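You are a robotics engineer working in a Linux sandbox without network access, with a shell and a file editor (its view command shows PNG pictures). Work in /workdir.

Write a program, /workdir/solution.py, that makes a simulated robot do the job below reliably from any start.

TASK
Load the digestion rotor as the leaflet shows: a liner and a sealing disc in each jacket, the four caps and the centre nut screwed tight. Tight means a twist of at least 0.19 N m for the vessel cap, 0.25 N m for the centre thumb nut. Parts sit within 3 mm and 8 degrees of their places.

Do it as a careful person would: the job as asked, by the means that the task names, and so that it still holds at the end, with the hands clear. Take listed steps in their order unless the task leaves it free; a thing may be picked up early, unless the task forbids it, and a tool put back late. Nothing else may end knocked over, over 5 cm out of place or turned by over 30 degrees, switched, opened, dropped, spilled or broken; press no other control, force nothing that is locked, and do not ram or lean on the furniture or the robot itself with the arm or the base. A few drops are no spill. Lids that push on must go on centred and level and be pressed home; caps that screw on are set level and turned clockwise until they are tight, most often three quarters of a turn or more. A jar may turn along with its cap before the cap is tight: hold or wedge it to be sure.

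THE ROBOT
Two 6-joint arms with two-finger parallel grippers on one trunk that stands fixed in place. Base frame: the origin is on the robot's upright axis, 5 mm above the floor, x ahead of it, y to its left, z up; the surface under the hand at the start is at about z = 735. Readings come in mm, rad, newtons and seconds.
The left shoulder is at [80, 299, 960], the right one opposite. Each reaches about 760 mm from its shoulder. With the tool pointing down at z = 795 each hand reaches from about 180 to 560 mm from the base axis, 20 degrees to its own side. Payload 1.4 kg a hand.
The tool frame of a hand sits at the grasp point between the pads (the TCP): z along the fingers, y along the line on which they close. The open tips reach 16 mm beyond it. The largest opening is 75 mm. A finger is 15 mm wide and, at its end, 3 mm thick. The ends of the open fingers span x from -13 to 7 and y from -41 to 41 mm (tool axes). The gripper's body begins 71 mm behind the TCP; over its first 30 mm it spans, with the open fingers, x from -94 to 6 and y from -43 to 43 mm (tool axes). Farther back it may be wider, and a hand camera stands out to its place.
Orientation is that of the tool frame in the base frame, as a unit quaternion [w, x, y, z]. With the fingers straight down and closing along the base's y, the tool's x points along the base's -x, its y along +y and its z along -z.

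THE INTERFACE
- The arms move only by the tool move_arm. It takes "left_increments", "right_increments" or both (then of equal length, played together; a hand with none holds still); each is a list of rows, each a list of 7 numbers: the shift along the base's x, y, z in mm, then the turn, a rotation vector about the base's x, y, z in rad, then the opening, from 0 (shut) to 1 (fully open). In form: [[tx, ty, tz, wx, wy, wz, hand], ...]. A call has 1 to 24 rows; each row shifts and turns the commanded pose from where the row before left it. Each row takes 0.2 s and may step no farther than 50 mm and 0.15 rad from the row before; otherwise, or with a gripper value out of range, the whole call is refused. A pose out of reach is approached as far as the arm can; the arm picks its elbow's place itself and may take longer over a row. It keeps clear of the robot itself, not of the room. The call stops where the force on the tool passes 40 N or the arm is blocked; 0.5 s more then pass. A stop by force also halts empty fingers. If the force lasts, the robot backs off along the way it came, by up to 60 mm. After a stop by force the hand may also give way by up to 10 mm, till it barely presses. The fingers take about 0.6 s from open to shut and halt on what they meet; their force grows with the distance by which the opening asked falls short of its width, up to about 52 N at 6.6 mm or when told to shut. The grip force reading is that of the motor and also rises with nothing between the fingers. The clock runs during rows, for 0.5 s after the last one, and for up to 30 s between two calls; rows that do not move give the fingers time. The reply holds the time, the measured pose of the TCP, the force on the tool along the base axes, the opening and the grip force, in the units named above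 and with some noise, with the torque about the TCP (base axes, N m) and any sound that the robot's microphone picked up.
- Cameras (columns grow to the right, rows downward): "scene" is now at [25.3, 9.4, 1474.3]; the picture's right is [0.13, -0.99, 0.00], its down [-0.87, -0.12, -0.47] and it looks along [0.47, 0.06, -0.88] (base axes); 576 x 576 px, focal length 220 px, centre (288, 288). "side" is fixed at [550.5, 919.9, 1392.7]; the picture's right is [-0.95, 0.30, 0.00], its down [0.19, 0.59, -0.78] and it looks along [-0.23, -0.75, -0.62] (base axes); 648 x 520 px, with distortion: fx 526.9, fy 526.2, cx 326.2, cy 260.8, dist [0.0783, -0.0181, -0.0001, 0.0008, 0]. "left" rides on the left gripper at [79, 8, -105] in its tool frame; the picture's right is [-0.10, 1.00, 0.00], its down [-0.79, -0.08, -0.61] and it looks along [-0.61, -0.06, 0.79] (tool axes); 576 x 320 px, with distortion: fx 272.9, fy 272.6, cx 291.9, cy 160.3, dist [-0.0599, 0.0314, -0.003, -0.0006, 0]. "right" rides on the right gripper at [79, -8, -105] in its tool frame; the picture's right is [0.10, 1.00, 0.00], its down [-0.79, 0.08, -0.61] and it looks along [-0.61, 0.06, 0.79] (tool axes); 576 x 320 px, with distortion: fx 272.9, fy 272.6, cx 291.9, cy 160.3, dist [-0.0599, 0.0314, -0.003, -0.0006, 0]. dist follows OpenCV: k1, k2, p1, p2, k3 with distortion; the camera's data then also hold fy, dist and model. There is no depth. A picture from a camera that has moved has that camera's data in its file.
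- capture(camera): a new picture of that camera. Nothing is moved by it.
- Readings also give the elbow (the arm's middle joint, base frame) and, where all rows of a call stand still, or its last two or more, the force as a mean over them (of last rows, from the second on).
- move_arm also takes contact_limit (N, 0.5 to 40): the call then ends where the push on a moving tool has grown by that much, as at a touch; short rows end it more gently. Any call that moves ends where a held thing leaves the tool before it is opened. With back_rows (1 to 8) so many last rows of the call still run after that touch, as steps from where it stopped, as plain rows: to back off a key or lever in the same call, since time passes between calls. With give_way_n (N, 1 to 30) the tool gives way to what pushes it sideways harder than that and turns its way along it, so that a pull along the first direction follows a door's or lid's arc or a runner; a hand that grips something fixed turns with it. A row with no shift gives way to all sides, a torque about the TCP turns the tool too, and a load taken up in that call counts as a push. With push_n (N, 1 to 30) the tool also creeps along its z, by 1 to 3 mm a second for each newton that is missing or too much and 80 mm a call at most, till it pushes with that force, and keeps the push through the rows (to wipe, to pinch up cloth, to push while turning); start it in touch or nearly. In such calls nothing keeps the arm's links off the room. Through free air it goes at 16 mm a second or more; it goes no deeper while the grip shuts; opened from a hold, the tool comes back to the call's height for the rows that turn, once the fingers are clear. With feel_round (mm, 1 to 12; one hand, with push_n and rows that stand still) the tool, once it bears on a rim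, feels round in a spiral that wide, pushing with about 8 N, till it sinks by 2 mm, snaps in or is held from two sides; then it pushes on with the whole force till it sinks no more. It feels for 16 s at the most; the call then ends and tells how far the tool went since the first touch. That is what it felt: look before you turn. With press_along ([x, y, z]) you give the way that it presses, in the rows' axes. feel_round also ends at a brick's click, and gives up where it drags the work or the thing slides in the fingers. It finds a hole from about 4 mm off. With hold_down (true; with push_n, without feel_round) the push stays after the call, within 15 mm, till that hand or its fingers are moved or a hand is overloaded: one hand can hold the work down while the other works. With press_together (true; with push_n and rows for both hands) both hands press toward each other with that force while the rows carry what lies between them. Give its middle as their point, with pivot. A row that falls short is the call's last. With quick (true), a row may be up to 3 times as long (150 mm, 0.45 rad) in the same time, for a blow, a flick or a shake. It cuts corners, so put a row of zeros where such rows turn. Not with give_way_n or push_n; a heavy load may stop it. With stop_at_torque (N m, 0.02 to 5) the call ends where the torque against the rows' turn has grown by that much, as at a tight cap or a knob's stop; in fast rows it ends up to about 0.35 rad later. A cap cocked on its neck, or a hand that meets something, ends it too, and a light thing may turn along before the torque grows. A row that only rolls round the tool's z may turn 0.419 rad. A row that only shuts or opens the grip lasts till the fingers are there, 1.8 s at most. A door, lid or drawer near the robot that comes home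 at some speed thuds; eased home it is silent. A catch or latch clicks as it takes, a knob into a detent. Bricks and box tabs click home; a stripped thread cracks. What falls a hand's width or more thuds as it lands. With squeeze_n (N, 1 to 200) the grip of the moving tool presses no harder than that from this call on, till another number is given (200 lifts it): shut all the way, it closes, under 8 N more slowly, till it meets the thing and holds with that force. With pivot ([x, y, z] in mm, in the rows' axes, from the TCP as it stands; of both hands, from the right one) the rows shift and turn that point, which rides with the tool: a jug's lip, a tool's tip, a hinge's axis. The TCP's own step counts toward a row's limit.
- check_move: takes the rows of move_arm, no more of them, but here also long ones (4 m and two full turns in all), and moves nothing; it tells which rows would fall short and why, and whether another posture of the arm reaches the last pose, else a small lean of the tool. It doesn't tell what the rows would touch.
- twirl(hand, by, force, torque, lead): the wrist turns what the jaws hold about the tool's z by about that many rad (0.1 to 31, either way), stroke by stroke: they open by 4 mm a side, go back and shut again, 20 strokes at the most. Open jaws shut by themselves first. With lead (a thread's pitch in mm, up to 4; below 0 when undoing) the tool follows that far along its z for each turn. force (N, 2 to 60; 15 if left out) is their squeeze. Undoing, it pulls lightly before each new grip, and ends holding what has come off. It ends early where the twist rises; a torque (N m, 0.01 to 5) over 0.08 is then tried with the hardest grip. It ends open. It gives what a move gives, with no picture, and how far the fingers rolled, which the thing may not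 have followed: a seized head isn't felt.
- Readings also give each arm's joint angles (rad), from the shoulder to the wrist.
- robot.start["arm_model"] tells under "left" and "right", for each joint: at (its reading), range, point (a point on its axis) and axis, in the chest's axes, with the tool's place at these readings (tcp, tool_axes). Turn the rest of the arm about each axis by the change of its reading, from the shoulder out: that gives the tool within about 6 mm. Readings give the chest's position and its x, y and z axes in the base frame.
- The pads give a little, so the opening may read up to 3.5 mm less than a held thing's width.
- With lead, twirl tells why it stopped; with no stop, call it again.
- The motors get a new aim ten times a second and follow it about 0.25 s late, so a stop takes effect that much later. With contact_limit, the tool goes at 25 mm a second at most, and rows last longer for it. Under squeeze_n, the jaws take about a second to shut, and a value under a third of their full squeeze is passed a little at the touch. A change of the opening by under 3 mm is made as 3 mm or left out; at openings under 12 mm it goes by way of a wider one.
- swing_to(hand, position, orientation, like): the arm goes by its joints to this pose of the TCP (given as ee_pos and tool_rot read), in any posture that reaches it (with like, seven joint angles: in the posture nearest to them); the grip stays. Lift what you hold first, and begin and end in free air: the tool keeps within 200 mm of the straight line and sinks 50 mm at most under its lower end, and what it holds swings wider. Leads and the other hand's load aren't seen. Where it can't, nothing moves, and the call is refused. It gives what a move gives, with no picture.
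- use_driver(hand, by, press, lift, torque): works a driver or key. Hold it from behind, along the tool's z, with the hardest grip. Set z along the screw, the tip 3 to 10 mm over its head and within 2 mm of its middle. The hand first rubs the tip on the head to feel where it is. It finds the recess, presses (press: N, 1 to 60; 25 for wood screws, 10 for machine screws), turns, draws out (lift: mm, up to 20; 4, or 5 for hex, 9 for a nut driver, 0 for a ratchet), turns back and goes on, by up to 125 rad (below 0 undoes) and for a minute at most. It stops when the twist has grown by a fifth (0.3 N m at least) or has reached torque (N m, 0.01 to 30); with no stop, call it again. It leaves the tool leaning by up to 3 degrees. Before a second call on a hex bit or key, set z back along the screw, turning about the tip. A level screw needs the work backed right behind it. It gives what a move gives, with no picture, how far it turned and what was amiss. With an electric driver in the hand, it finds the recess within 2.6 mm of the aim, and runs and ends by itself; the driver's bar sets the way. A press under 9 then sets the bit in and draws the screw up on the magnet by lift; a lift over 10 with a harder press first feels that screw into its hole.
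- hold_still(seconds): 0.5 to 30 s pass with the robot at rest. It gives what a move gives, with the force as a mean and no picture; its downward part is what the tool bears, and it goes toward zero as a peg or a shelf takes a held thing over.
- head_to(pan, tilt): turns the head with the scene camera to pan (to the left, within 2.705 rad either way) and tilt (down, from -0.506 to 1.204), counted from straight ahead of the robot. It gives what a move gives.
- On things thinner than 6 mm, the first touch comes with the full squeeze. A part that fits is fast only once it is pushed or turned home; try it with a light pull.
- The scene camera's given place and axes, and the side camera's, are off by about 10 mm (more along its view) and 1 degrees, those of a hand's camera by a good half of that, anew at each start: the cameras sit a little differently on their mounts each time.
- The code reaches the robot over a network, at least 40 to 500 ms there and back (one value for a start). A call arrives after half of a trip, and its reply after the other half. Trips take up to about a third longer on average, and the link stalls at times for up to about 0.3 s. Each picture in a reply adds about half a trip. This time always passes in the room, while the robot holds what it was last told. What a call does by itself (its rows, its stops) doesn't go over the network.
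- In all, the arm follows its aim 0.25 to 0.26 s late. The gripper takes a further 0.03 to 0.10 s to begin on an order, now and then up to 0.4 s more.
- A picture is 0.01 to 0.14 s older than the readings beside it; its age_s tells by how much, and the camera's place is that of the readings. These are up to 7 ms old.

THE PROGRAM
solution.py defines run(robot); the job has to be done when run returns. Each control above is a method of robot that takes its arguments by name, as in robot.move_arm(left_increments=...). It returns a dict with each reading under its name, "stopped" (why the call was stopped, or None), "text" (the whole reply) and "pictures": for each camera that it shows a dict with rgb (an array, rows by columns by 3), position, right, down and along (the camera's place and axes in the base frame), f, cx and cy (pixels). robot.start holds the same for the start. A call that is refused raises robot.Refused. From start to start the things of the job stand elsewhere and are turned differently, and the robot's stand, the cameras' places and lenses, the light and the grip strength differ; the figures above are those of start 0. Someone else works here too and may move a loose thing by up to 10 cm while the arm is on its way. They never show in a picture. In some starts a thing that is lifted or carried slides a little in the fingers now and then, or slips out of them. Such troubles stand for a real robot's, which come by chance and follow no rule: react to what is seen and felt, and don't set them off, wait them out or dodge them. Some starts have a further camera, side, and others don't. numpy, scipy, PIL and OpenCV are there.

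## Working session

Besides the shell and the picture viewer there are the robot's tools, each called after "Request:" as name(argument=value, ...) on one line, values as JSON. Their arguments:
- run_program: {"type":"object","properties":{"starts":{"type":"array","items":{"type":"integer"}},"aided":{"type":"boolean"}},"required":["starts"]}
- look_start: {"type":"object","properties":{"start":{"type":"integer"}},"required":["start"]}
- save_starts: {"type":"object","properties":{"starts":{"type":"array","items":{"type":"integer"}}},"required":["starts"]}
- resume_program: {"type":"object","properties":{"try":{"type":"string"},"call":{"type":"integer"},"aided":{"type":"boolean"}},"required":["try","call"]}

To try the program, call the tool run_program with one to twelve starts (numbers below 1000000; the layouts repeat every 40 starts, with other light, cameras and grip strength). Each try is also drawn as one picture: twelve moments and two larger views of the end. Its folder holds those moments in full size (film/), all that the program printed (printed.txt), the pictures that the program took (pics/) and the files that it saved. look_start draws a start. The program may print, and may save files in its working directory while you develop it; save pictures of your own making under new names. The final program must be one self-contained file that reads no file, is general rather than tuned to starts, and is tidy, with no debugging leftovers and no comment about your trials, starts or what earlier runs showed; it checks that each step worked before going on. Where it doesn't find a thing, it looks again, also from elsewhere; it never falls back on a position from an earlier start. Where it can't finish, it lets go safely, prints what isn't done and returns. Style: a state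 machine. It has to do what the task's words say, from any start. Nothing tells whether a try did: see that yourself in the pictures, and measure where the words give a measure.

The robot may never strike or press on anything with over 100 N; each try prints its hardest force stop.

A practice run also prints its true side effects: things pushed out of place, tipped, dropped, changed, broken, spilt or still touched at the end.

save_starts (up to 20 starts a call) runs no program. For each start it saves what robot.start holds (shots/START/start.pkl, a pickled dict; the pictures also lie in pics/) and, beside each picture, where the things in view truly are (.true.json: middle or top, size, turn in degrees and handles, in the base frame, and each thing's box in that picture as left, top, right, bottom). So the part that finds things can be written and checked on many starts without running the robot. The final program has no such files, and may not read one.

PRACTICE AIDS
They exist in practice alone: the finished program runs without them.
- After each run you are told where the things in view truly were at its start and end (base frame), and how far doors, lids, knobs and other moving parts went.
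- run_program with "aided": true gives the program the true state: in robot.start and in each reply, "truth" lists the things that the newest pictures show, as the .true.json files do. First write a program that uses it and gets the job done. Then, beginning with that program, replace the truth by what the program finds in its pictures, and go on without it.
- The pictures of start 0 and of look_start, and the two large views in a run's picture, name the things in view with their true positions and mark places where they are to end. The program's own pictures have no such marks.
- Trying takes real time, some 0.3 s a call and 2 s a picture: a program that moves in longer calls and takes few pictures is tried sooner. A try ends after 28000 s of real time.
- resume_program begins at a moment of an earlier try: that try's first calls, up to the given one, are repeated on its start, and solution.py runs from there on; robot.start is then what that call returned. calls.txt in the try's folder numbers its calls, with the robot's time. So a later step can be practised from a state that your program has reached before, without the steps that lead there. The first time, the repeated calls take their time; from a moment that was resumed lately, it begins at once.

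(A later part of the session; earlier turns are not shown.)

Request:
run_program(starts=[233,164,57,221,224,248,249,250,251,237])

```text
start 233: the program ran to its end; ended at 1637 s after 939 calls; force stops 0; side effects: none; picture: runs/049_start233/film.png
truly, at the start (base frame, mm): pressure jacket middle [529.0, 100.0, 787.0], turned 171.0 degrees; sample liner middle [526.0, 317.0, 783.0], turned -77.0 degrees; sealing disc middle [503.0, 191.0, 756.0], turned 176.0 degrees; pressure jacket middle [418.0, 170.0, 787.0], turned 167.0 degrees; sample liner middle [659.0, 311.0, 783.0], turned 22.0 degrees; sealing disc middle [652.0, -84.0, 756.0], turned -56.0 degrees; pressure jacket middle [327.0, 391.0, 787.0], turned 105.0 degrees; sample liner middle [538.0, 433.0, 783.0], turned 125.0 degrees; sealing disc middle [413.0, 371.0, 756.0], turned 12.0 degrees; pressure jacket middle [455.0, 246.0, 787.0], turned -82.0 degrees; sample liner middle [353.0, 13.0, 783.0], turned 169.0 degrees; sealing disc middle [345.0, 104.0, 756.0], turned 92.0 degrees; rotor shield middle [522.0, -216.0, 759.0], turned -2.0 degrees; vessel cap middle [314.0, -99.0, 766.0], turned -14.0 degrees; vessel cap middle [656.0, -220.0, 766.0], turned -46.0 degrees; vessel cap middle [363.0, -186.0, 766.0], turned 66.0 degrees
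truly, at the end (base frame, mm): pressure jacket middle [489.0, 7.0, 803.0], turned 146.0 degrees; sample liner middle [566.0, 5.0, 817.0], turned -140.0 degrees; sealing disc middle [489.0, 6.0, 853.0], turned 151.0 degrees; pressure jacket middle [487.0, -71.0, 803.0], turned 147.0 degrees; sample liner middle [565.0, -73.0, 817.0], turned 1.0 degrees; sealing disc middle [565.0, -73.0, 853.0], turned -67.0 degrees; pressure jacket middle [565.0, -73.0, 803.0], turned 27.0 degrees; sample liner middle [489.0, 7.0, 817.0], turned 65.0 degrees; sealing disc middle [566.0, 5.0, 853.0], turned -52.0 degrees; pressure jacket middle [567.0, 5.0, 803.0], turned -152.0 degrees; sample liner middle [487.0, -71.0, 817.0], turned 153.0 degrees; sealing disc middle [487.0, -71.0, 853.0], turned 66.0 degrees; rotor shield middle [527.0, -33.0, 884.0], turned -10.0 degrees; vessel cap middle [489.0, 7.0, 851.0], turned 7.0 degrees; vessel cap middle [567.0, 5.0, 851.0], turned -18.0 degrees; vessel cap middle [487.0, -71.0, 851.0], turned 72.0 degrees
t1636 w2672 n939 mem236 [4, 4, 4, 4, 1, 1] 5 survey1 search1 choose21 inspec3 approa20 grasp20 carry18 align18 insert18 releas18 check18 set_do2 screw5 finish1 report1

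start 164: the program ran to its end; ended at 1679 s after 869 calls; force stops 0; side effects: none; picture: runs/049_start164/film.png
truly, at the start (base frame, mm): pressure jacket middle [303.0, 433.0, 772.0], turned 6.0 degrees; sample liner middle [522.0, 442.0, 768.0], turned -99.0 degrees; sealing disc middle [458.0, 168.0, 741.0], turned -117.0 degrees; pressure jacket middle [416.0, 413.0, 772.0], turned 76.0 degrees; sample liner middle [342.0, 265.0, 768.0], turned -74.0 degrees; sealing disc middle [399.0, 226.0, 741.0], turned 78.0 degrees; pressure jacket middle [273.0, 238.0, 772.0], turned -72.0 degrees; sample liner middle [299.0, 334.0, 768.0], turned -150.0 degrees; sealing disc middle [385.0, -189.0, 741.0], turned 31.0 degrees; pressure jacket middle [619.0, 225.0, 772.0], turned -70.0 degrees; sample liner middle [609.0, 63.0, 768.0], turned -89.0 degrees; sealing disc middle [267.0, -294.0, 741.0], turned -2.0 degrees; rotor shield middle [513.0, -255.0, 744.0], turned -173.0 degrees; vessel cap middle [539.0, -409.0, 751.0], turned -165.0 degrees; vessel cap middle [300.0, -162.0, 751.0], turned -166.0 degrees; vessel cap middle [428.0, -457.0, 751.0], turned -91.0 degrees
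truly, at the end (base frame, mm): pressure jacket middle [493.0, 35.0, 788.0], turned -40.0 degrees; sample liner middle [482.0, -42.0, 802.0], turned 109.0 degrees; sealing disc middle [481.0, -41.0, 838.0], turned -132.0 degrees; pressure jacket middle [416.0, 47.0, 788.0], turned 19.0 degrees; sample liner middle [416.0, 47.0, 802.0], turned -121.0 degrees; sealing disc middle [416.0, 47.0, 838.0], turned 47.0 degrees; pressure jacket middle [405.0, -30.0, 788.0], turned -100.0 degrees; sample liner middle [493.0, 35.0, 802.0], turned 171.0 degrees; sealing disc middle [405.0, -30.0, 838.0], turned 46.0 degrees; pressure jacket middle [481.0, -42.0, 788.0], turned 140.0 degrees; sample liner middle [405.0, -30.0, 802.0], turned -53.0 degrees; sealing disc middle [493.0, 35.0, 838.0], turned -19.0 degrees; rotor shield middle [449.0, 2.0, 868.0], turned -106.0 degrees; vessel cap middle [481.0, -42.0, 836.0], turned -166.0 degrees; vessel cap middle [416.0, 47.0, 836.0], turned -146.0 degrees; vessel cap middle [493.0, 35.0, 836.0], turned -11.0 degrees
t1679 w2563 n869 mem237 [4, 4, 4, 4, 1, 1] 5 survey1 search4 choose27 inspec4 approa23 grasp23 carry18 align18 insert18 releas18 check18 set_do2 recove3 screw5 finish1 report1

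start 57: the program ran to its end; ended at 1297 s after 773 calls; force stops 0; side effects: none; picture: runs/049_start57/film.png
truly, at the start (base frame, mm): pressure jacket middle [228.0, 206.0, 777.0], turned -48.0 degrees; sample liner middle [503.0, 506.0, 773.0], turned -160.0 degrees; sealing disc middle [218.0, 491.0, 746.0], turned -113.0 degrees; pressure jacket middle [200.0, 332.0, 777.0], turned -143.0 degrees; sample liner middle [542.0, 399.0, 773.0], turned -146.0 degrees; sealing disc middle [300.0, 38.0, 746.0], turned 13.0 degrees; pressure jacket middle [379.0, 600.0, 777.0], turned -103.0 degrees; sample liner middle [206.0, 420.0, 753.0], turned 96.0 degrees; sealing disc middle [275.0, 130.0, 746.0], turned 89.0 degrees; pressure jacket middle [278.0, 625.0, 777.0], turned -63.0 degrees; sample liner middle [274.0, 402.0, 773.0], turned 159.0 degrees; sealing disc middle [181.0, 271.0, 746.0], turned 7.0 degrees; rotor shield middle [484.0, -79.0, 749.0], turned -167.0 degrees; vessel cap middle [334.0, -103.0, 756.0], turned -133.0 degrees; vessel cap middle [380.0, -368.0, 756.0], turned 137.0 degrees; vessel cap middle [497.0, -242.0, 756.0], turned -81.0 degrees
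truly, at the end (base frame, mm): pressure jacket middle [448.0, 191.0, 793.0], turned -23.0 degrees; sample liner middle [459.0, 114.0, 807.0], turned 140.0 degrees; sealing disc middle [372.0, 180.0, 843.0], turned -150.0 degrees; pressure jacket middle [382.0, 103.0, 793.0], turned 156.0 degrees; sample liner middle [382.0, 103.0, 807.0], turned -96.0 degrees; sealing disc middle [458.0, 114.0, 843.0], turned 45.0 degrees; pressure jacket middle [459.0, 114.0, 793.0], turned -145.0 degrees; sample liner middle [448.0, 191.0, 807.0], turned 142.0 degrees; sealing disc middle [382.0, 103.0, 843.0], turned 156.0 degrees; pressure jacket middle [371.0, 180.0, 793.0], turned -143.0 degrees; sample liner middle [371.0, 180.0, 807.0], turned 66.0 degrees; sealing disc middle [448.0, 190.0, 843.0], turned 134.0 degrees; rotor shield middle [414.0, 146.0, 873.0], turned -114.0 degrees; vessel cap middle [459.0, 114.0, 841.0], turned -106.0 degrees; vessel cap middle [371.0, 180.0, 841.0], turned 167.0 degrees; vessel cap middle [382.0, 103.0, 841.0], turned -31.0 degrees
t1297 w2103 n773 mem240 [4, 4, 4, 4, 1, 1] 5 survey1 search2 choose24 inspec4 approa22 grasp21 carry18 align18 insert18 releas18 check18 set_do2 screw5 recove1 finish1 report1

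start 221: the program ran to its end; ended at 1276 s after 788 calls; force stops 0; side effects: none; picture: runs/049_start221/film.png
truly, at the start (base frame, mm): pressure jacket middle [302.0, 213.0, 771.0], turned -86.0 degrees; sample liner middle [375.0, 240.0, 767.0], turned 13.0 degrees; sealing disc middle [183.0, -153.0, 740.0], turned 47.0 degrees; pressure jacket middle [534.0, 404.0, 771.0], turned 2.0 degrees; sample liner middle [372.0, 146.0, 767.0], turned 170.0 degrees; sealing disc middle [242.0, 35.0, 740.0], turned -72.0 degrees; pressure jacket middle [268.0, 141.0, 771.0], turned 48.0 degrees; sample liner middle [563.0, 28.0, 767.0], turned -147.0 degrees; sealing disc middle [516.0, -115.0, 740.0], turned -2.0 degrees; pressure jacket middle [276.0, 308.0, 771.0], turned -169.0 degrees; sample liner middle [289.0, 421.0, 767.0], turned 96.0 degrees; sealing disc middle [243.0, 224.0, 740.0], turned -100.0 degrees; rotor shield middle [405.0, -220.0, 743.0], turned -90.0 degrees; vessel cap middle [562.0, -350.0, 750.0], turned 14.0 degrees; vessel cap middle [261.0, -235.0, 750.0], turned 65.0 degrees; vessel cap middle [551.0, -208.0, 750.0], turned 170.0 degrees
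truly, at the end (base frame, mm): pressure jacket middle [352.0, 23.0, 787.0], turned -91.0 degrees; sample liner middle [432.0, -53.0, 801.0], turned -43.0 degrees; sealing disc middle [432.0, -53.0, 837.0], turned 49.0 degrees; pressure jacket middle [433.0, -53.0, 787.0], turned -31.0 degrees; sample liner middle [352.0, 23.0, 801.0], turned 152.0 degrees; sealing disc middle [352.0, 23.0, 837.0], turned -30.0 degrees; pressure jacket middle [430.0, 25.0, 787.0], turned 30.0 degrees; sample liner middle [354.0, -55.0, 801.0], turned -100.0 degrees; sealing disc middle [354.0, -55.0, 837.0], turned 10.0 degrees; pressure jacket middle [355.0, -55.0, 787.0], turned 91.0 degrees; sample liner middle [430.0, 25.0, 801.0], turned 58.0 degrees; sealing disc middle [430.0, 25.0, 837.0], turned -161.0 degrees; rotor shield middle [393.0, -15.0, 868.0], turned -105.0 degrees; vessel cap middle [433.0, -53.0, 835.0], turned 5.0 degrees; vessel cap middle [352.0, 23.0, 835.0], turned 108.0 degrees; vessel cap middle [430.0, 25.0, 835.0], turned -169.0 degrees
t1276 w2177 n788 mem236 [4, 4, 4, 4, 1, 1] 5 survey1 search1 choose20 inspec4 approa19 grasp19 carry18 align18 insert18 releas18 check18 set_do1 screw5 finish1 report1

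start 224: the program ran to its end; ended at 1681 s after 836 calls; force stops 0; side effects: none; picture: runs/049_start224/film.png
truly, at the start (base frame, mm): pressure jacket middle [288.0, 11.0, 787.0], turned -75.0 degrees; sample liner middle [572.0, 424.0, 783.0], turned 4.0 degrees; sealing disc middle [252.0, 278.0, 756.0], turned -6.0 degrees; pressure jacket middle [362.0, 288.0, 787.0], turned -26.0 degrees; sample liner middle [299.0, 187.0, 783.0], turned 24.0 degrees; sealing disc middle [592.0, 85.0, 756.0], turned 162.0 degrees; pressure jacket middle [232.0, 173.0, 787.0], turned -162.0 degrees; sample liner middle [417.0, 354.0, 783.0], turned 11.0 degrees; sealing disc middle [284.0, -70.0, 756.0], turned -70.0 degrees; pressure jacket middle [428.0, 181.0, 787.0], turned -155.0 degrees; sample liner middle [580.0, -10.0, 783.0], turned -109.0 degrees; sealing disc middle [211.0, -254.0, 756.0], turned -144.0 degrees; rotor shield middle [426.0, -204.0, 759.0], turned -6.0 degrees; vessel cap middle [417.0, -465.0, 766.0], turned 163.0 degrees; vessel cap middle [661.0, -227.0, 766.0], turned 33.0 degrees; vessel cap middle [652.0, -90.0, 766.0], turned -129.0 degrees
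truly, at the end (base frame, mm): pressure jacket middle [389.0, 64.0, 803.0], turned -97.0 degrees; sample liner middle [460.0, -20.0, 817.0], turned -45.0 degrees; sealing disc middle [390.0, 64.0, 853.0], turned 21.0 degrees; pressure jacket middle [460.0, -20.0, 803.0], turned -36.0 degrees; sample liner middle [383.0, -14.0, 817.0], turned -2.0 degrees; sealing disc middle [383.0, -13.0, 853.0], turned 121.0 degrees; pressure jacket middle [383.0, -14.0, 803.0], turned -157.0 degrees; sample liner middle [389.0, 64.0, 817.0], turned -54.0 degrees; sealing disc middle [460.0, -21.0, 853.0], turned -52.0 degrees; pressure jacket middle [467.0, 57.0, 803.0], turned -97.0 degrees; sample liner middle [467.0, 57.0, 817.0], turned -154.0 degrees; sealing disc middle [468.0, 57.0, 853.0], turned -29.0 degrees; rotor shield middle [426.0, 22.0, 883.0], turned 61.0 degrees; vessel cap middle [467.0, 57.0, 851.0], turned -116.0 degrees; vessel cap middle [460.0, -20.0, 851.0], turned 123.0 degrees; vessel cap middle [389.0, 64.0, 851.0], turned -162.0 degrees
t1681 w2635 n836 mem235 [4, 4, 4, 4, 1, 1] 5 survey1 search3 choose23 inspec4 approa20 grasp20 carry19 align19 insert18 releas18 check18 set_do2 screw5 finish1 report1

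start 248: the program ran to its end; ended at 1739 s after 998 calls; force stops 0; side effects: none; picture: runs/049_start248/film.png
truly, at the start (base frame, mm): pressure jacket middle [347.0, 135.0, 780.0], turned -33.0 degrees; sample liner middle [652.0, 400.0, 776.0], turned -144.0 degrees; sealing disc middle [461.0, 112.0, 749.0], turned -130.0 degrees; pressure jacket middle [559.0, 176.0, 780.0], turned -6.0 degrees; sample liner middle [471.0, 354.0, 776.0], turned 22.0 degrees; sealing disc middle [370.0, -38.0, 749.0], turned 49.0 degrees; pressure jacket middle [543.0, 415.0, 780.0], turned 155.0 degrees; sample liner middle [493.0, 209.0, 776.0], turned -97.0 degrees; sealing disc middle [718.0, -20.0, 749.0], turned -170.0 degrees; pressure jacket middle [534.0, 341.0, 780.0], turned 173.0 degrees; sample liner middle [558.0, 94.0, 776.0], turned -169.0 degrees; sealing disc middle [370.0, 226.0, 749.0], turned 177.0 degrees; rotor shield middle [744.0, -241.0, 752.0], turned 21.0 degrees; vessel cap middle [560.0, -341.0, 759.0], turned -49.0 degrees; vessel cap middle [541.0, -552.0, 759.0], turned -128.0 degrees; vessel cap middle [396.0, -335.0, 759.0], turned 160.0 degrees
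truly, at the end (base frame, mm): pressure jacket middle [501.0, -91.0, 796.0], turned -36.0 degrees; sample liner middle [502.0, -91.0, 810.0], turned 167.0 degrees; sealing disc middle [502.0, -91.0, 846.0], turned -155.0 degrees; pressure jacket middle [579.0, -96.0, 796.0], turned -36.0 degrees; sample liner middle [506.0, -13.0, 810.0], turned -31.0 degrees; sealing disc middle [506.0, -12.0, 846.0], turned 46.0 degrees; pressure jacket middle [584.0, -18.0, 796.0], turned 85.0 degrees; sample liner middle [584.0, -18.0, 810.0], turned -136.0 degrees; sealing disc middle [584.0, -18.0, 846.0], turned 157.0 degrees; pressure jacket middle [506.0, -13.0, 796.0], turned 84.0 degrees; sample liner middle [579.0, -96.0, 810.0], turned -156.0 degrees; sealing disc middle [580.0, -96.0, 846.0], turned 173.0 degrees; rotor shield middle [543.0, -54.0, 877.0], turned 8.0 degrees; vessel cap middle [579.0, -96.0, 844.0], turned 89.0 degrees; vessel cap middle [506.0, -13.0, 844.0], turned -109.0 degrees; vessel cap middle [501.0, -91.0, 844.0], turned -173.0 degrees
t1739 w2762 n998 mem235 [4, 4, 4, 4, 1, 1] 5 survey1 search5 choose28 drag2 inspec4 approa21 grasp20 carry18 align18 insert18 releas18 check18 set_do2 screw5 finish1 report1

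start 249: the program ran to its end; ended at 1653 s after 918 calls; force stops 0; side effects: none; picture: runs/049_start249/film.png
truly, at the start (base frame, mm): pressure jacket middle [268.0, -118.0, 790.0], turned 82.0 degrees; sample liner middle [427.0, 164.0, 786.0], turned -45.0 degrees; sealing disc middle [272.0, 146.0, 759.0], turned 133.0 degrees; pressure jacket middle [246.0, 313.0, 790.0], turned -81.0 degrees; sample liner middle [593.0, 450.0, 786.0], turned 72.0 degrees; sealing disc middle [259.0, -197.0, 759.0], turned -72.0 degrees; pressure jacket middle [390.0, 363.0, 790.0], turned -159.0 degrees; sample liner middle [578.0, 152.0, 786.0], turned -77.0 degrees; sealing disc middle [195.0, -20.0, 759.0], turned -103.0 degrees; pressure jacket middle [583.0, 358.0, 790.0], turned -144.0 degrees; sample liner middle [338.0, 185.0, 786.0], turned -2.0 degrees; sealing disc middle [270.0, -261.0, 759.0], turned 120.0 degrees; rotor shield middle [630.0, -178.0, 762.0], turned 98.0 degrees; vessel cap middle [381.0, -171.0, 769.0], turned -71.0 degrees; vessel cap middle [474.0, -408.0, 769.0], turned -71.0 degrees; vessel cap middle [560.0, -28.0, 769.0], turned 160.0 degrees
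truly, at the end (base frame, mm): pressure jacket middle [375.0, -20.0, 806.0], turned 84.0 degrees; sample liner middle [379.0, 57.0, 820.0], turned -70.0 degrees; sealing disc middle [452.0, -25.0, 856.0], turned 164.0 degrees; pressure jacket middle [452.0, -25.0, 806.0], turned -155.0 degrees; sample liner middle [374.0, -20.0, 820.0], turned 74.0 degrees; sealing disc middle [380.0, 57.0, 856.0], turned -39.0 degrees; pressure jacket middle [380.0, 57.0, 806.0], turned 145.0 degrees; sample liner middle [458.0, 52.0, 820.0], turned -158.0 degrees; sealing disc middle [458.0, 52.0, 856.0], turned -91.0 degrees; pressure jacket middle [457.0, 53.0, 806.0], turned 84.0 degrees; sample liner middle [452.0, -25.0, 820.0], turned -10.0 degrees; sealing disc middle [374.0, -20.0, 856.0], turned 89.0 degrees; rotor shield middle [416.0, 17.0, 887.0], turned 158.0 degrees; vessel cap middle [375.0, -20.0, 854.0], turned -42.0 degrees; vessel cap middle [457.0, 53.0, 854.0], turned 2.0 degrees; vessel cap middle [452.0, -25.0, 854.0], turned 116.0 degrees
t1653 w2574 n918 mem238 [4, 4, 4, 4, 1, 1] 5 survey1 search2 choose23 inspec5 approa21 grasp21 carry18 align18 insert18 releas18 check18 recove1 set_do2 screw5 finish1 report1

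start 250: the program ran to its end; ended at 1312 s after 797 calls; force stops 0; side effects: none; picture: runs/049_start250/film.png
truly, at the start (base frame, mm): pressure jacket middle [581.0, 488.0, 774.0], turned 159.0 degrees; sample liner middle [633.0, 302.0, 770.0], turned -140.0 degrees; sealing disc middle [235.0, -53.0, 743.0], turned -88.0 degrees; pressure jacket middle [501.0, 395.0, 774.0], turned 123.0 degrees; sample liner middle [620.0, 180.0, 770.0], turned -157.0 degrees; sealing disc middle [256.0, 20.0, 743.0], turned 94.0 degrees; pressure jacket middle [303.0, 396.0, 774.0], turned 122.0 degrees; sample liner middle [430.0, 289.0, 770.0], turned 62.0 degrees; sealing disc middle [263.0, 124.0, 743.0], turned 170.0 degrees; pressure jacket middle [558.0, 48.0, 774.0], turned 65.0 degrees; sample liner middle [442.0, 463.0, 770.0], turned -33.0 degrees; sealing disc middle [218.0, -157.0, 743.0], turned 139.0 degrees; rotor shield middle [364.0, -150.0, 746.0], turned -2.0 degrees; vessel cap middle [239.0, -365.0, 753.0], turned 5.0 degrees; vessel cap middle [505.0, -356.0, 753.0], turned -146.0 degrees; vessel cap middle [569.0, -88.0, 753.0], turned -66.0 degrees
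truly, at the end (base frame, mm): pressure jacket middle [472.0, 74.0, 790.0], turned 134.0 degrees; sample liner middle [378.0, 17.0, 804.0], turned -115.0 degrees; sealing disc middle [454.0, -2.0, 840.0], turned -19.0 degrees; pressure jacket middle [454.0, -2.0, 790.0], turned 76.0 degrees; sample liner middle [472.0, 74.0, 804.0], turned -123.0 degrees; sealing disc middle [378.0, 17.0, 840.0], turned -9.0 degrees; pressure jacket middle [397.0, 93.0, 790.0], turned 14.0 degrees; sample liner middle [396.0, 93.0, 804.0], turned 5.0 degrees; sealing disc middle [396.0, 93.0, 840.0], turned -168.0 degrees; pressure jacket middle [378.0, 17.0, 790.0], turned 134.0 degrees; sample liner middle [454.0, -2.0, 804.0], turned -107.0 degrees; sealing disc middle [473.0, 74.0, 840.0], turned -180.0 degrees; rotor shield middle [425.0, 46.0, 871.0], turned 36.0 degrees; vessel cap middle [454.0, -2.0, 838.0], turned 87.0 degrees; vessel cap middle [397.0, 93.0, 838.0], turned -52.0 degrees; vessel cap middle [472.0, 74.0, 838.0], turned -45.0 degrees
t1312 w2273 n797 mem235 [4, 4, 4, 4, 1, 1] 5 survey1 search3 choose22 inspec4 approa19 grasp18 carry18 align18 insert18 releas18 check18 screw5 finish1 report1

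start 251: the program ran to its end; ended at 1201 s after 678 calls; force stops 0; side effects: none; picture: runs/049_start251/film.png
truly, at the start (base frame, mm): pressure jacket middle [365.0, 91.0, 773.0], turned -17.0 degrees; sample liner middle [470.0, 210.0, 769.0], turned -67.0 degrees; sealing disc middle [468.0, 146.0, 742.0], turned 36.0 degrees; pressure jacket middle [568.0, 305.0, 773.0], turned 162.0 degrees; sample liner middle [730.0, 55.0, 769.0], turned -112.0 degrees; sealing disc middle [753.0, 197.0, 742.0], turned -103.0 degrees; pressure jacket middle [544.0, 118.0, 773.0], turned 151.0 degrees; sample liner middle [577.0, 403.0, 769.0], turned 6.0 degrees; sealing disc middle [336.0, -169.0, 742.0], turned -173.0 degrees; pressure jacket middle [473.0, 366.0, 773.0], turned 96.0 degrees; sample liner middle [541.0, 235.0, 769.0], turned -9.0 degrees; sealing disc middle [478.0, 280.0, 742.0], turned 24.0 degrees; rotor shield middle [497.0, -235.0, 745.0], turned -111.0 degrees; vessel cap middle [655.0, -285.0, 752.0], turned 48.0 degrees; vessel cap middle [541.0, -523.0, 752.0], turned -177.0 degrees; vessel cap middle [740.0, -210.0, 752.0], turned -18.0 degrees
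truly, at the end (base frame, mm): pressure jacket middle [606.0, -68.0, 789.0], turned 20.0 degrees; sample liner middle [620.0, 9.0, 803.0], turned -104.0 degrees; sealing disc middle [529.0, -55.0, 839.0], turned 13.0 degrees; pressure jacket middle [543.0, 22.0, 789.0], turned 80.0 degrees; sample liner middle [607.0, -68.0, 803.0], turned -125.0 degrees; sealing disc middle [607.0, -68.0, 839.0], turned -29.0 degrees; pressure jacket middle [529.0, -54.0, 789.0], turned -161.0 degrees; sample liner middle [529.0, -55.0, 803.0], turned -57.0 degrees; sealing disc middle [336.0, -169.0, 742.0], turned -173.0 degrees; pressure jacket middle [620.0, 9.0, 789.0], turned 19.0 degrees; sample liner middle [543.0, 22.0, 803.0], turned -47.0 degrees; sealing disc middle [544.0, 22.0, 839.0], turned -7.0 degrees; rotor shield middle [497.0, -235.0, 745.0], turned -111.0 degrees; vessel cap middle [655.0, -285.0, 752.0], turned 48.0 degrees; vessel cap middle [541.0, -523.0, 752.0], turned -177.0 degrees; vessel cap middle [740.0, -210.0, 752.0], turned -18.0 degrees
t1200 w1308 n678 mem236 [4, 4, 3, 0, 0, 0] 0 survey1 search5 choose20 approa15 grasp15 set_do4 inspec4 carry12 align12 insert11 releas11 check11 finish1 report1

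start 237: the program ran to its end; ended at 1498 s after 822 calls; force stops 0; side effects: none; picture: runs/049_start237/film.png
truly, at the start (base frame, mm): pressure jacket middle [314.0, 115.0, 780.0], turned -109.0 degrees; sample liner middle [567.0, 393.0, 776.0], turned 113.0 degrees; sealing disc middle [253.0, -192.0, 749.0], turned -106.0 degrees; pressure jacket middle [288.0, 21.0, 780.0], turned 59.0 degrees; sample liner middle [363.0, 206.0, 776.0], turned -142.0 degrees; sealing disc middle [238.0, 201.0, 749.0], turned 177.0 degrees; pressure jacket middle [241.0, 104.0, 780.0], turned -161.0 degrees; sample liner middle [602.0, 256.0, 776.0], turned -83.0 degrees; sealing disc middle [276.0, -116.0, 749.0], turned -68.0 degrees; pressure jacket middle [363.0, 272.0, 780.0], turned -120.0 degrees; sample liner middle [288.0, 259.0, 776.0], turned -148.0 degrees; sealing disc middle [197.0, -190.0, 749.0], turned 63.0 degrees; rotor shield middle [403.0, -249.0, 752.0], turned 3.0 degrees; vessel cap middle [393.0, -388.0, 759.0], turned 0.0 degrees; vessel cap middle [261.0, -504.0, 759.0], turned -59.0 degrees; vessel cap middle [560.0, -223.0, 759.0], turned 91.0 degrees
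truly, at the end (base frame, mm): pressure jacket middle [392.0, -7.0, 796.0], turned -99.0 degrees; sample liner middle [392.0, -7.0, 810.0], turned 55.0 degrees; sealing disc middle [460.0, -93.0, 846.0], turned 158.0 degrees; pressure jacket middle [469.0, -16.0, 796.0], turned 81.0 degrees; sample liner middle [382.0, -84.0, 810.0], turned -167.0 degrees; sealing disc middle [382.0, -84.0, 846.0], turned 134.0 degrees; pressure jacket middle [460.0, -93.0, 796.0], turned 82.0 degrees; sample liner middle [470.0, -16.0, 810.0], turned -125.0 degrees; sealing disc middle [392.0, -7.0, 846.0], turned -52.0 degrees; pressure jacket middle [383.0, -84.0, 796.0], turned 81.0 degrees; sample liner middle [460.0, -93.0, 810.0], turned -115.0 degrees; sealing disc middle [470.0, -16.0, 846.0], turned -135.0 degrees; rotor shield middle [426.0, -50.0, 877.0], turned -13.0 degrees; vessel cap middle [383.0, -84.0, 844.0], turned 57.0 degrees; vessel cap middle [392.0, -7.0, 844.0], turned 104.0 degrees; vessel cap middle [460.0, -93.0, 844.0], turned 73.0 degrees
t1498 w2323 n822 mem237 [4, 4, 4, 4, 1, 1] 5 survey1 search1 choose20 inspec4 approa19 grasp19 carry18 align18 insert18 releas18 check18 set_do1 screw5 finish1 report1
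```

```bash
cd /workdir && ls runs/049_start251 | head -20; cat runs/049_start251/printed.txt; grep -n "==\|found\|GONE" runs/049_start251/out.txt | cut -c1-260 | head -120
```

```text
calls.txt
clutter.npy
film
film.png
moves.pkl
out.txt
pics
printed.txt
snaps.pkl
solution.py
v0003.jpg
v0005.jpg
v0007.jpg
v0012.jpg
v0014.jpg
v0017.jpg
v0019.jpg
v0021.jpg
v0023.jpg
v0025.jpg
t1200 w1308 n678 mem236 [4, 4, 3, 0, 0, 0] 0 survey1 search5 choose20 approa15 grasp15 set_do4 inspec4 carry12 align12 insert11 releas11 check11 finish1 report1
1:== #0 t0 w0 survey
5:      found shield[ 504. -245.   -0.] s0.95 lean0 jacket[485. 364.  -0.] s0.89 lean0 jacket[580. 301.  -0.] s0.84 lean0 jacket[555. 113.  -0.] s0.83 lean0 cap[ 447. -395.    0.] s1.00 lean0 cap[ 546. -539.    0.] s1.00 lean0 cap[ 751. -222.    0.] s1.00 lean
17:== #14 t37 w33 search
21:      found missing ['jacket', 'sealing disc', 'centre nut'] cpu0.3
24:      found missing ['jacket', 'sealing disc', 'centre nut'] cpu1.1
27:      found missing ['jacket', 'sealing disc', 'centre nut'] cpu1.4
30:      found missing ['jacket', 'sealing disc', 'centre nut'] cpu1.1
33:      found missing ['jacket', 'sealing disc', 'centre nut'] cpu0.8
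36:      found missing ['jacket', 'sealing disc', 'centre nut'] cpu0.9
39:      found missing ['jacket', 'sealing disc', 'centre nut'] cpu0.8
42:      found missing ['jacket', 'sealing disc', 'centre nut'] cpu1.1
45:      found missing ['jacket', 'sealing disc', 'centre nut'] cpu0.5
48:      found missing ['jacket', 'sealing disc', 'centre nut'] cpu0.9
51:      found missing ['jacket', 'sealing disc', 'centre nut'] cpu0.3
54:      found missing ['jacket', 'sealing disc', 'centre nut'] cpu0.3
59:      found missing ['jacket', 'sealing disc', 'centre nut'] cpu0.1
63:      found missing ['jacket', 'sealing disc', 'centre nut'] cpu0.3
66:      found missing ['jacket', 'sealing disc', 'centre nut'] cpu0.5
69:      found missing ['jacket', 'sealing disc', 'centre nut'] cpu0.3
74:      found missing ['jacket', 'sealing disc', 'centre nut'] cpu0.1
77:      found missing ['jacket', 'sealing disc', 'centre nut'] cpu0.1
82:      found missing ['jacket', 'sealing disc', 'centre nut'] cpu0.5
85:      found missing ['jacket', 'sealing disc', 'centre nut'] cpu0.1
90:      found missing ['jacket', 'sealing disc', 'centre nut'] cpu0.3
94:      found missing ['jacket', 'sealing disc', 'centre nut'] cpu0.4
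98:      found missing ['jacket', 'sealing disc', 'centre nut'] cpu0.1
101:      found missing ['jacket', 'sealing disc', 'centre nut'] cpu0.1
104:      found missing ['jacket', 'sealing disc', 'centre nut'] cpu0.1
105:== #76 t170 w170 choose
107:== #77 t170 w176 approach sealing disc 11 [757.2 194.5 731.1] left cost 25.5 tilt 0.90 yaw -0.13 [490.   75.  731.2]
112:== #81 t188 w189 grasp sealing disc 11 [756.5 195.8 731.3] left cost 25.5 tilt 0.90 yaw -0.13 [490.   75.  731.2]
114:   #83 look left cpu0.2 bench 731.4 rotor [577.2 -26.3] -1.748 l79 !d[757. 196.] GONE d
119:== #87 t196 w196 set_down sealing disc 11 [754.2 196.  767.8] left cost 25.5 tilt 0.90 yaw -0.13 [490.   75.  731.2]
127:== #93 t206 w210 choose
129:== #94 t206 w215 inspect jacket 2 [571.9 304.  731.5] left cost 0.1 tilt 0.50 yaw 0.00 
133:== #96 t214 w223 approach jacket 2 [572.7 304.6 731.3] left cost 0.1 tilt 0.50 yaw 0.52 
136:== #98 t218 w226 grasp jacket 2 [572.6 304.9 731.4] left cost 0.1 tilt 0.50 yaw 0.52 
143:== #103 t224 w233 carry jacket 2 [568.4 302.8 765.2] left cost 0.1 tilt 0.50 yaw 0.52 
145:== #104 t229 w239 align jacket 2 [542.1  22.7 778. ] left cost 0.1 tilt 0.50 yaw -0.90 
167:== #121 t244 w260 insert jacket 2 [546.6  20.  769.6] left cost 0.1 tilt 0.50 yaw -0.90 
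170:== #123 t247 w265 release jacket 2 [546.6  18.9 747.1] left cost 0.1 tilt 0.50 yaw -0.90 
174:== #126 t251 w268 check jacket 2 [546.6  16.5 749.7] left cost 0.1 tilt 0.50 yaw -0.90 
177:== #127 t251 w270 choose
179:== #128 t251 w273 inspect jacket 3 [548.7 113.7 731.4] left cost 2.7 tilt 0.60 yaw -0.39 
183:== #130 t256 w277 approach jacket 3 [548.7 113.5 731.4] left cost 3.3 tilt 0.70 yaw -0.79 
186:== #132 t259 w280 grasp jacket 3 [548.2 113.5 731.5] left cost 3.3 tilt 0.70 yaw -0.79 
195:== #139 t268 w288 carry jacket 3 [545.3 116.1 766.2] left cost 3.3 tilt 0.70 yaw -0.79 
197:== #140 t273 w296 align jacket 3 [533.2 -56.7 785.5] left cost 3.3 tilt 0.70 yaw 0.04 
210:== #149 t280 w307 insert jacket 3 [532.7 -58.1 768.1] left cost 3.3 tilt 0.70 yaw 0.04 
217:== #155 t289 w324 release jacket 3 [533.3 -59.  747.2] left cost 3.3 tilt 0.70 yaw 0.04 
221:== #158 t294 w328 check jacket 3 [535.3 -62.2 747.9] left cost 3.3 tilt 0.70 yaw 0.04 
224:== #159 t294 w329 choose
226:== #160 t294 w332 inspect jacket 1 [476.5 358.3 731.9] left cost 9.3 tilt 0.70 yaw 0.13 
230:== #162 t301 w339 approach jacket 1 [478.4 363.6 731.8] left cost 10.2 tilt 0.80 yaw 0.13 
233:== #164 t305 w343 grasp jacket 1 [479. 364. 732.] left cost 10.2 tilt 0.80 yaw 0.13 
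240:== #169 t312 w350 carry jacket 1 [474.4 360.5 768.3] left cost 10.2 tilt 0.80 yaw 0.13 
242:== #170 t317 w357 align jacket 1 [622.9   6.6 782.6] left cost 10.2 tilt 0.80 yaw -1.16 
263:== #186 t330 w377 insert jacket 1 [623.8   3.9 767.6] left cost 10.2 tilt 0.80 yaw -1.16 
266:== #188 t333 w383 release jacket 1 [622.9   4.4 748.6] left cost 10.2 tilt 0.80 yaw -1.16 
270:== #191 t338 w386 check jacket 1 [624.5   4.4 750.3] left cost 10.2 tilt 0.80 yaw -1.16 
273:== #192 t338 w388 choose
275:== #193 t338 w389 search jacket 1 [623.6   3.8 748.1] left cost 10.2 tilt 0.80 yaw -1.16 
279:      found jacket[373.  89. -13.] s0.86 lean2 missing ['sealing disc', 'centre nut'] cpu0.5
282:      found missing ['sealing disc', 'centre nut'] cpu0.4
285:      found missing ['sealing disc', 'centre nut'] cpu0.3
288:      found missing ['sealing disc', 'centre nut'] cpu0.1
293:      found missing ['sealing disc', 'centre nut'] cpu0.3
296:      found missing ['sealing disc', 'centre nut'] cpu0.1
299:      found missing ['sealing disc', 'centre nut'] cpu0.3
302:      found missing ['sealing disc', 'centre nut'] cpu0.2
305:      found missing ['sealing disc', 'centre nut'] cpu0.1
308:      found missing ['sealing disc', 'centre nut'] cpu0.1
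312:      found missing ['sealing disc', 'centre nut'] cpu0.4
315:      found missing ['sealing disc', 'centre nut'] cpu0.3
318:      found missing ['sealing disc', 'centre nut'] cpu0.4
321:      found missing ['sealing disc', 'centre nut'] cpu0.4
325:      found missing ['sealing disc', 'centre nut'] cpu0.1
329:      found missing ['sealing disc', 'centre nut'] cpu0.3
333:      found missing ['sealing disc', 'centre nut'] cpu0.2
336:      found missing ['sealing disc', 'centre nut'] cpu0.1
339:      found missing ['sealing disc', 'centre nut'] cpu0.1
343:      found missing ['sealing disc', 'centre nut'] cpu0.5
347:      found missing ['sealing disc', 'centre nut'] cpu0.1
350:      found missing ['sealing disc', 'centre nut'] cpu0.1
353:      found missing ['sealing disc', 'centre nut'] cpu0.1
356:      found missing ['sealing disc', 'centre nut'] cpu0.1
359:      found missing ['sealing disc', 'centre nut'] cpu0.1
362:      found missing ['sealing disc', 'centre nut'] cpu0.5
365:      found missing ['sealing disc', 'centre nut'] cpu0.1
366:== #256 t469 w509 choose
368:== #257 t469 w513 inspect jacket 4 [368.4  86.4 732. ] right cost 7.3 tilt 0.60 yaw 0.13 
373:== #260 t478 w523 approach jacket 4 [368.5  86.4 731.8] right cost 7.5 tilt 0.60 yaw 0.13 
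376:== #262 t483 w527 grasp jacket 4 [368.2  86.  731.6] right cost 7.5 tilt 0.60 yaw 0.13 
383:== #267 t491 w535 carry jacket 4 [367.   79.4 765.7] right cost 7.5 tilt 0.60 yaw 0.13 
385:== #268 t497 w542 align jacket 4 [603.7 -74.7 777.8] right cost 7.5 tilt 0.60 yaw 0.77 
400:== #279 t506 w558 insert jacket 4 [609.1 -75.  769.5] right cost 7.5 tilt 0.60 yaw 0.77 
403:== #281 t510 w564 release jacket 4 [610.  -74.4 746.2] right cost 7.5 tilt 0.60 yaw 0.77 
407:== #284 t514 w568 check jacket 4 [612.4 -73.5 746.9] right cost 7.5 tilt 0.60 yaw 0.77 
410:== #285 t514 w569 choose
412:== #286 t514 w572 approach liner 12 [547.2 231.3 731.4] left cost 1.1 tilt 0.50 yaw -0.13 
417:== #290 t528 w582 grasp liner 12 [547.  230.5 731.4] left cost 1.1 tilt 0.50 yaw -0.13 
422:== #294 t534 w589 carry liner 12 [544.4 229.8 769. ] left cost 1.1 tilt 0.50 yaw -0.13 
424:== #295 t537 w592 align liner 12 [544.7  21.8 843.1] left cost 1.1 tilt 0.50 yaw -0.79 
436:== #303 t544 w603 insert liner 12 [547.1  17.6 831.2] left cost 1.1 tilt 0.50 yaw -0.79 
439:== #305 t549 w611 release liner 12 [548.2  15.3 766. ] left cost 1.1 tilt 0.50 yaw -0.79 
443:== #308 t554 w614 check liner 12 [549.   13.7 765.3] left cost 1.1 tilt 0.50 yaw -0.79 
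446:== #309 t554 w616 choose
448:== #310 t554 w619 approach liner 13 [584.5 401.4 731.4] left cost 2.3 tilt 0.60 yaw 0.26 
451:== #312 t560 w623 grasp liner 13 [584.2 401.2 731.4] left cost 2.3 tilt 0.60 yaw 0.26 
459:== #319 t569 w631 carry liner 13 [582.3 398.9 767.2] left cost 2.3 tilt 0.60 yaw 0.26 
462:== #321 t575 w639 align liner 13 [537.  -59.7 850.5] left cost 2.3 tilt 0.60 yaw -0.79 
475:== #330 t582 w650 insert liner 13 [533.6 -59.4 832.4] left cost 2.3 tilt 0.60 yaw -0.79 
478:== #332 t588 w659 release liner 13 [534.3 -61.9 767.7] left cost 2.3 tilt 0.60 yaw -0.79 
482:== #335 t592 w662 check liner 13 [537.1 -62.1 768.5] left cost 2.3 tilt 0.60 yaw -0.79 
485:== #336 t592 w665 choose
487:== #337 t592 w669 approach liner 14 [474.5 205.3 731.6] left cost 8.0 tilt 0.80 yaw -0.26 
490:== #339 t600 w675 grasp liner 14 [476.5 204.9 731.6] left cost 8.0 tilt 0.80 yaw -0.26 
496:== #344 t607 w681 carry liner 14 [475.6 205.3 770.4] left cost 8.0 tilt 0.80 yaw -0.26 
498:== #345 t611 w686 align liner 14 [627.6   6.1 848.5] left cost 8.0 tilt 0.80 yaw -0.92 
512:== #355 t618 w697 insert liner 14 [624.4   2.5 832.5] left cost 8.0 tilt 0.80 yaw -0.92 
```

View /workdir/runs/049_start251/film.png

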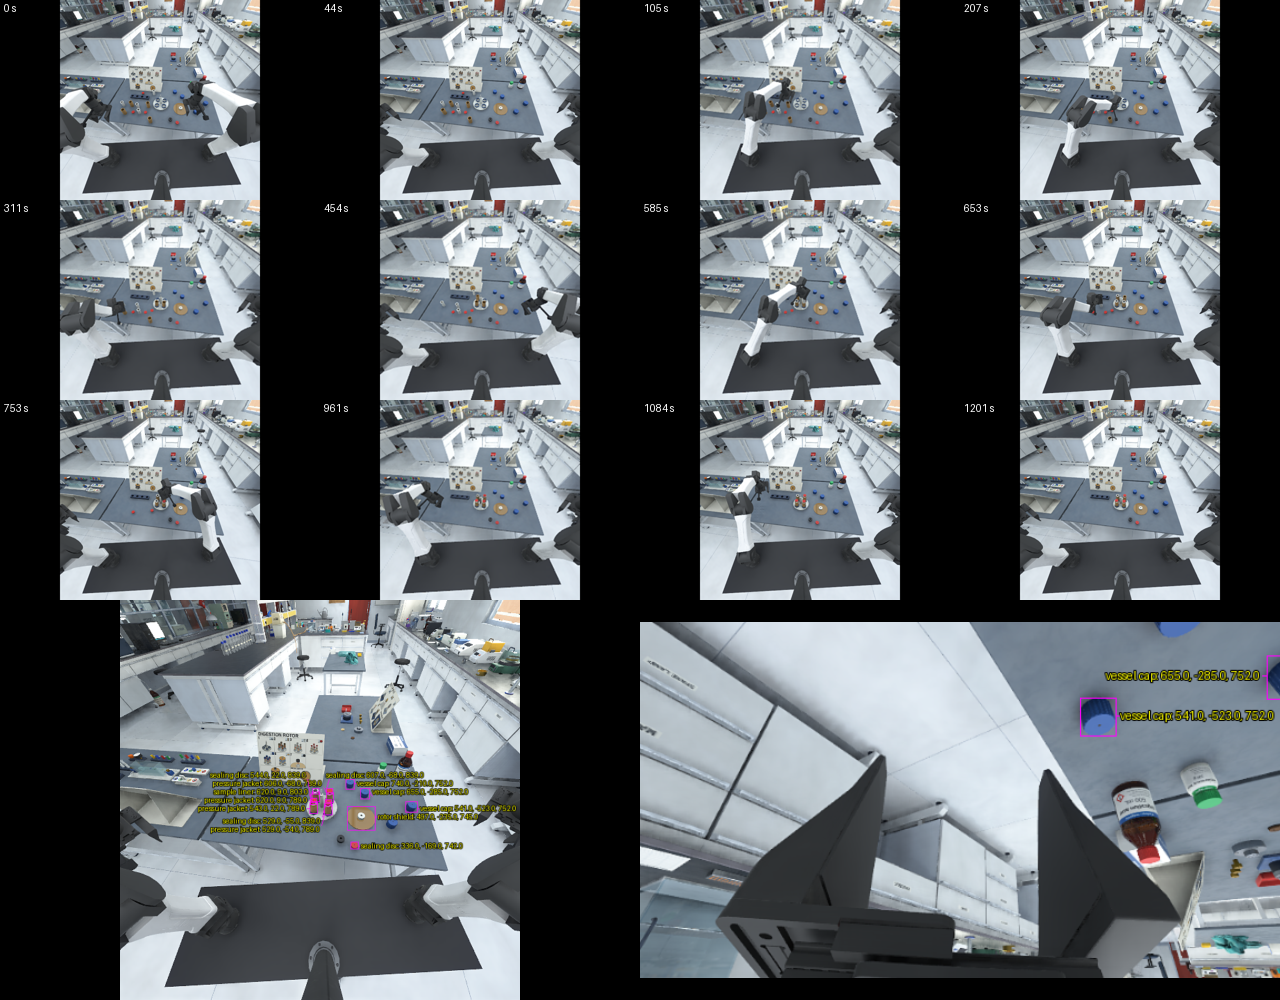

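```bash
cd /workdir && cat dev/rp.py; ls dev; ls shots | wc -l; ls runs/049_start251/pics | head -8
```

```text
import os; os.environ['OMP_NUM_THREADS']='1'; os.environ['OPENBLAS_NUM_THREADS']='1'
import hooked as S, pickle, io, sys, glob
from hooked import *
from PIL import Image
class _Dropper: pass
_Dropper.__module__="hooked"; S._Dropper=_Dropper
def one(run,n): return next(snaps(run,'o',None,'o%04d.pkl'%n))
def snaps(run, kind='o', only=None, file=None):
    folder=glob.glob(('/workdir/dev/ds/' if file else '/workdir/runs/')+run)[0]
    cache={}
    class U(pickle.Unpickler):
        def persistent_load(s,k):
            if k=='robot': return None
            if k=='view': return 'old view'
            if k=='spots': return None
            if k=='clutter':
                c=Clutter.__new__(Clutter); c.field=np.load(folder+'/clutter.npy',mmap_mode='r'); return c
            if k.startswith('kind:'): return next(x for x in LEAFLET_ORDER+(ROTOR,) if x.name==k[5:])
            return getattr(S,k[6:])
    with open(folder+'/'+(file or 'snaps.pkl'),'rb') as f:
        while True:
            try: n,b=pickle.load(f)
            except EOFError: return
            if n[0] in kind and (only is None or int(n[1:]) in only):
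                j,e=U(io.BytesIO(b)).load()
                if j.world.clutter: j.world.clutter.bench=j.world.bench
                W=j.world
                if W.spots is None:
                    if 'sp' not in cache and W.bench_edges: sp=workspace(2.7); cache['sp']=sp[W.from_edge(sp)>-50]
                    W.spots=cache.get('sp',None) if W.bench_edges else workspace(2.7)
                yield int(n[1:]),j,e
def save(ims,cols,f='/workdir/v/a.png'):
    h=max(i.shape[0] for i in ims); w=max(i.shape[1] for i in ims)
    ims=[np.pad(i,((0,h-i.shape[0]),(0,w-i.shape[1]),(0,0))) for i in ims]
    while len(ims)%cols: ims.append(0*ims[0])
    Image.fromarray(np.vstack([np.hstack(ims[i:i+cols]) for i in range(0,len(ims),cols)])).save(f)
def crop(W,v,t,sc=5,size=(90,150),gamma=.7):
    im=overlay(S,W,v,sc); c=v.project(t.centre())
    if v.camera.parent is not W.head: c=np.array([v.width,v.height])-1-c
    im=np.pad(im,((500,500),(500,500),(0,0))); x,y=(c*sc).astype(int)+500
    return (255*(im[y-size[1]*sc//2:y+size[1]*sc//2,x-size[0]*sc//2:x+size[0]*sc//2]/255)**gamma).astype(np.uint8)
def raw(W,v,c,sc=2,size=(130,150),gamma=.7):
    im=np.clip(v.rgb,0,255).astype(np.uint8); c=v.project(c)
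    if v.camera.parent is not W.head: im=im[::-1,::-1]; c=np.array([v.width,v.height])-1-c
    im=np.pad(im,((500,500),(500,500),(0,0))); x,y=np.clip(c,-300,800).astype(int)+500
    im=cv2.resize(im[y-size[1]//2:y+size[1]//2,x-size[0]//2:x+size[0]//2],None,fx=sc,fy=sc,interpolation=cv2.INTER_CUBIC)
    return (255*(im/255)**gamma).astype(np.uint8)
def label(im,t):
    im=np.ascontiguousarray(im); cv2.putText(im,t,(3,12),0,.45,(255,255,0),1,cv2.LINE_AA); return im
T_drag.py
T_drop.py
T_drop2.py
T_noscrew.py
T_shield.py
T_twist.py
__pycache__
b1.py
b2.py
ba0.pkl
base.py
c1.py
cal0.pkl
cam.py
coll.py
d1.py
dbg.py
dl.sh
drags.py
drops.py
ds
e.py
e1.py
e12.py
e15.py
e2.py
e3.py
e4.pkl
e4.py
e4s.py
e5.py
e6.pkl
e6.py
e60.py
e61.py
e62.py
e63.py
e64.py
e6s.py
e70.py
e71.py
e72.py
e73.py
e74.py
e75.py
ed.py
f1.py
f2.py
f3.py
f4.py
f5.py
fit1.py
fit2.py
fit3.py
fit4.py
g1.py
g10.py
g11.py
g12.py
g13.py
g14.py
g15.py
g16.py
g17.py
g18.py
g19.py
g2.py
g20.py
g21.py
g22.py
g3.py
g4.py
g5.py
g6.py
g7.py
g8.py
g9.py
h0.py
h1.py
hook.py
hooked.py
lay.pkl
lg.sh
m1.py
m2.py
m3.py
mk_ds.py
mk_ds2.py
mkcal.py
old047.py
p1.py
p2.py
p3.py
q1.py
q2.py
q3.py
q4.py
q5.py
q6.py
q7.py
q8.py
r1.py
rp.py
shrink.py
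sm.py
sol.py
src_036
src_037
src_047
st.py
t1.py
t2.py
t3.py
t4.py
t5.py
t6.py
t7.py
t8.py
u1.py
u2.py
u3.py
u4.py
u5.py
u6.py
u7.py
u8.py
u9.py
v1.py
v2.py
vis0.py
w1.py
x.py
x1.py
xl.py
y1.py
y10.py
y2.py
y3.py
y4.py
y5.py
y6.py
y7.py
y8.py
y9.py
45
000_left.json
000_left.png
000_right.json
000_right.png
000_scene.json
000_scene.png
000_side.json
000_side.png
```

View /workdir/runs/049_start251/v0003.jpg

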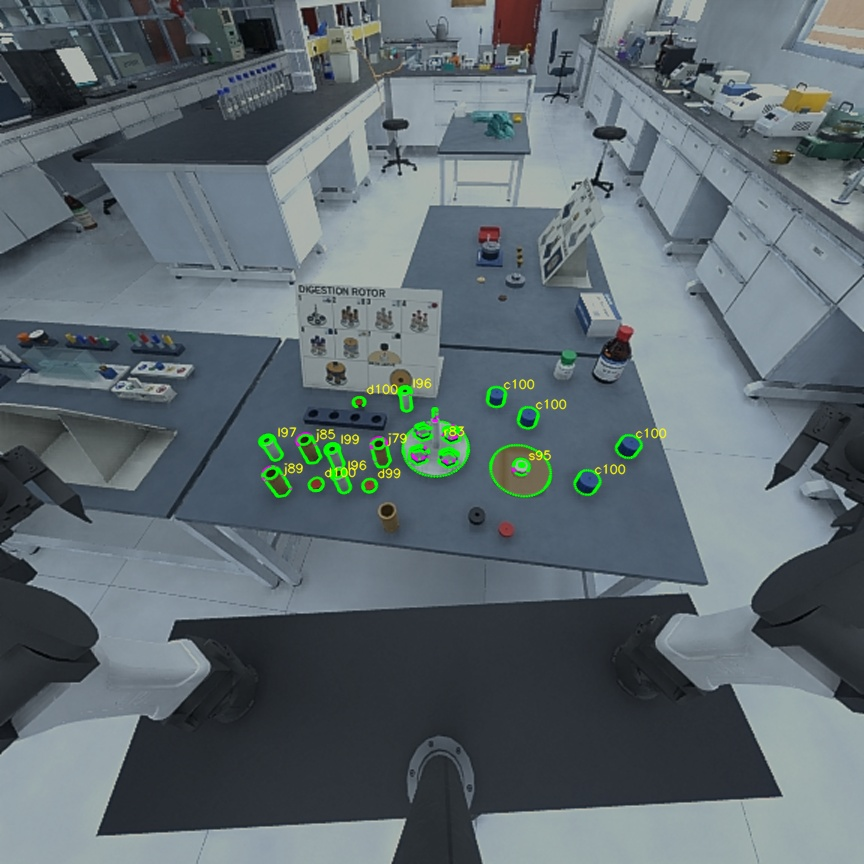

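```bash
cd /workdir && grep -l "find_bench" dev/*.py; ls dev/ds | wc -l; ls dev/ds | head -3; ls dev/ds/$(ls dev/ds | head -1) | head; ls runs | wc -l; ls runs/*/snaps.pkl | wc -l; ls runs/049_start251/pics | sed -n 9,14p; cat runs/049_start251/pics/003_scene.json; ls runs/*/pics/003_scene.png | wc -l
```

```text
dev/b2.py
dev/c1.py
dev/h1.py
dev/hooked.py
dev/old047.py
dev/sol.py
16
036_start146
036_start37
036_start38
clutter.npy
o0241.pkl
o0245.pkl
o0255.pkl
o0257.pkl
o0388.pkl
o0399.pkl
o0401.pkl
o0414.pkl
o0415.pkl
160
50
004_scene.json
004_scene.png
007_right.json
007_right.png
009_right.json
009_right.png
0cat: runs/049_start251/pics/003_scene.json: No such file or directory
ls: cannot access 'runs/*/pics/003_scene.png': No such file or directory
```

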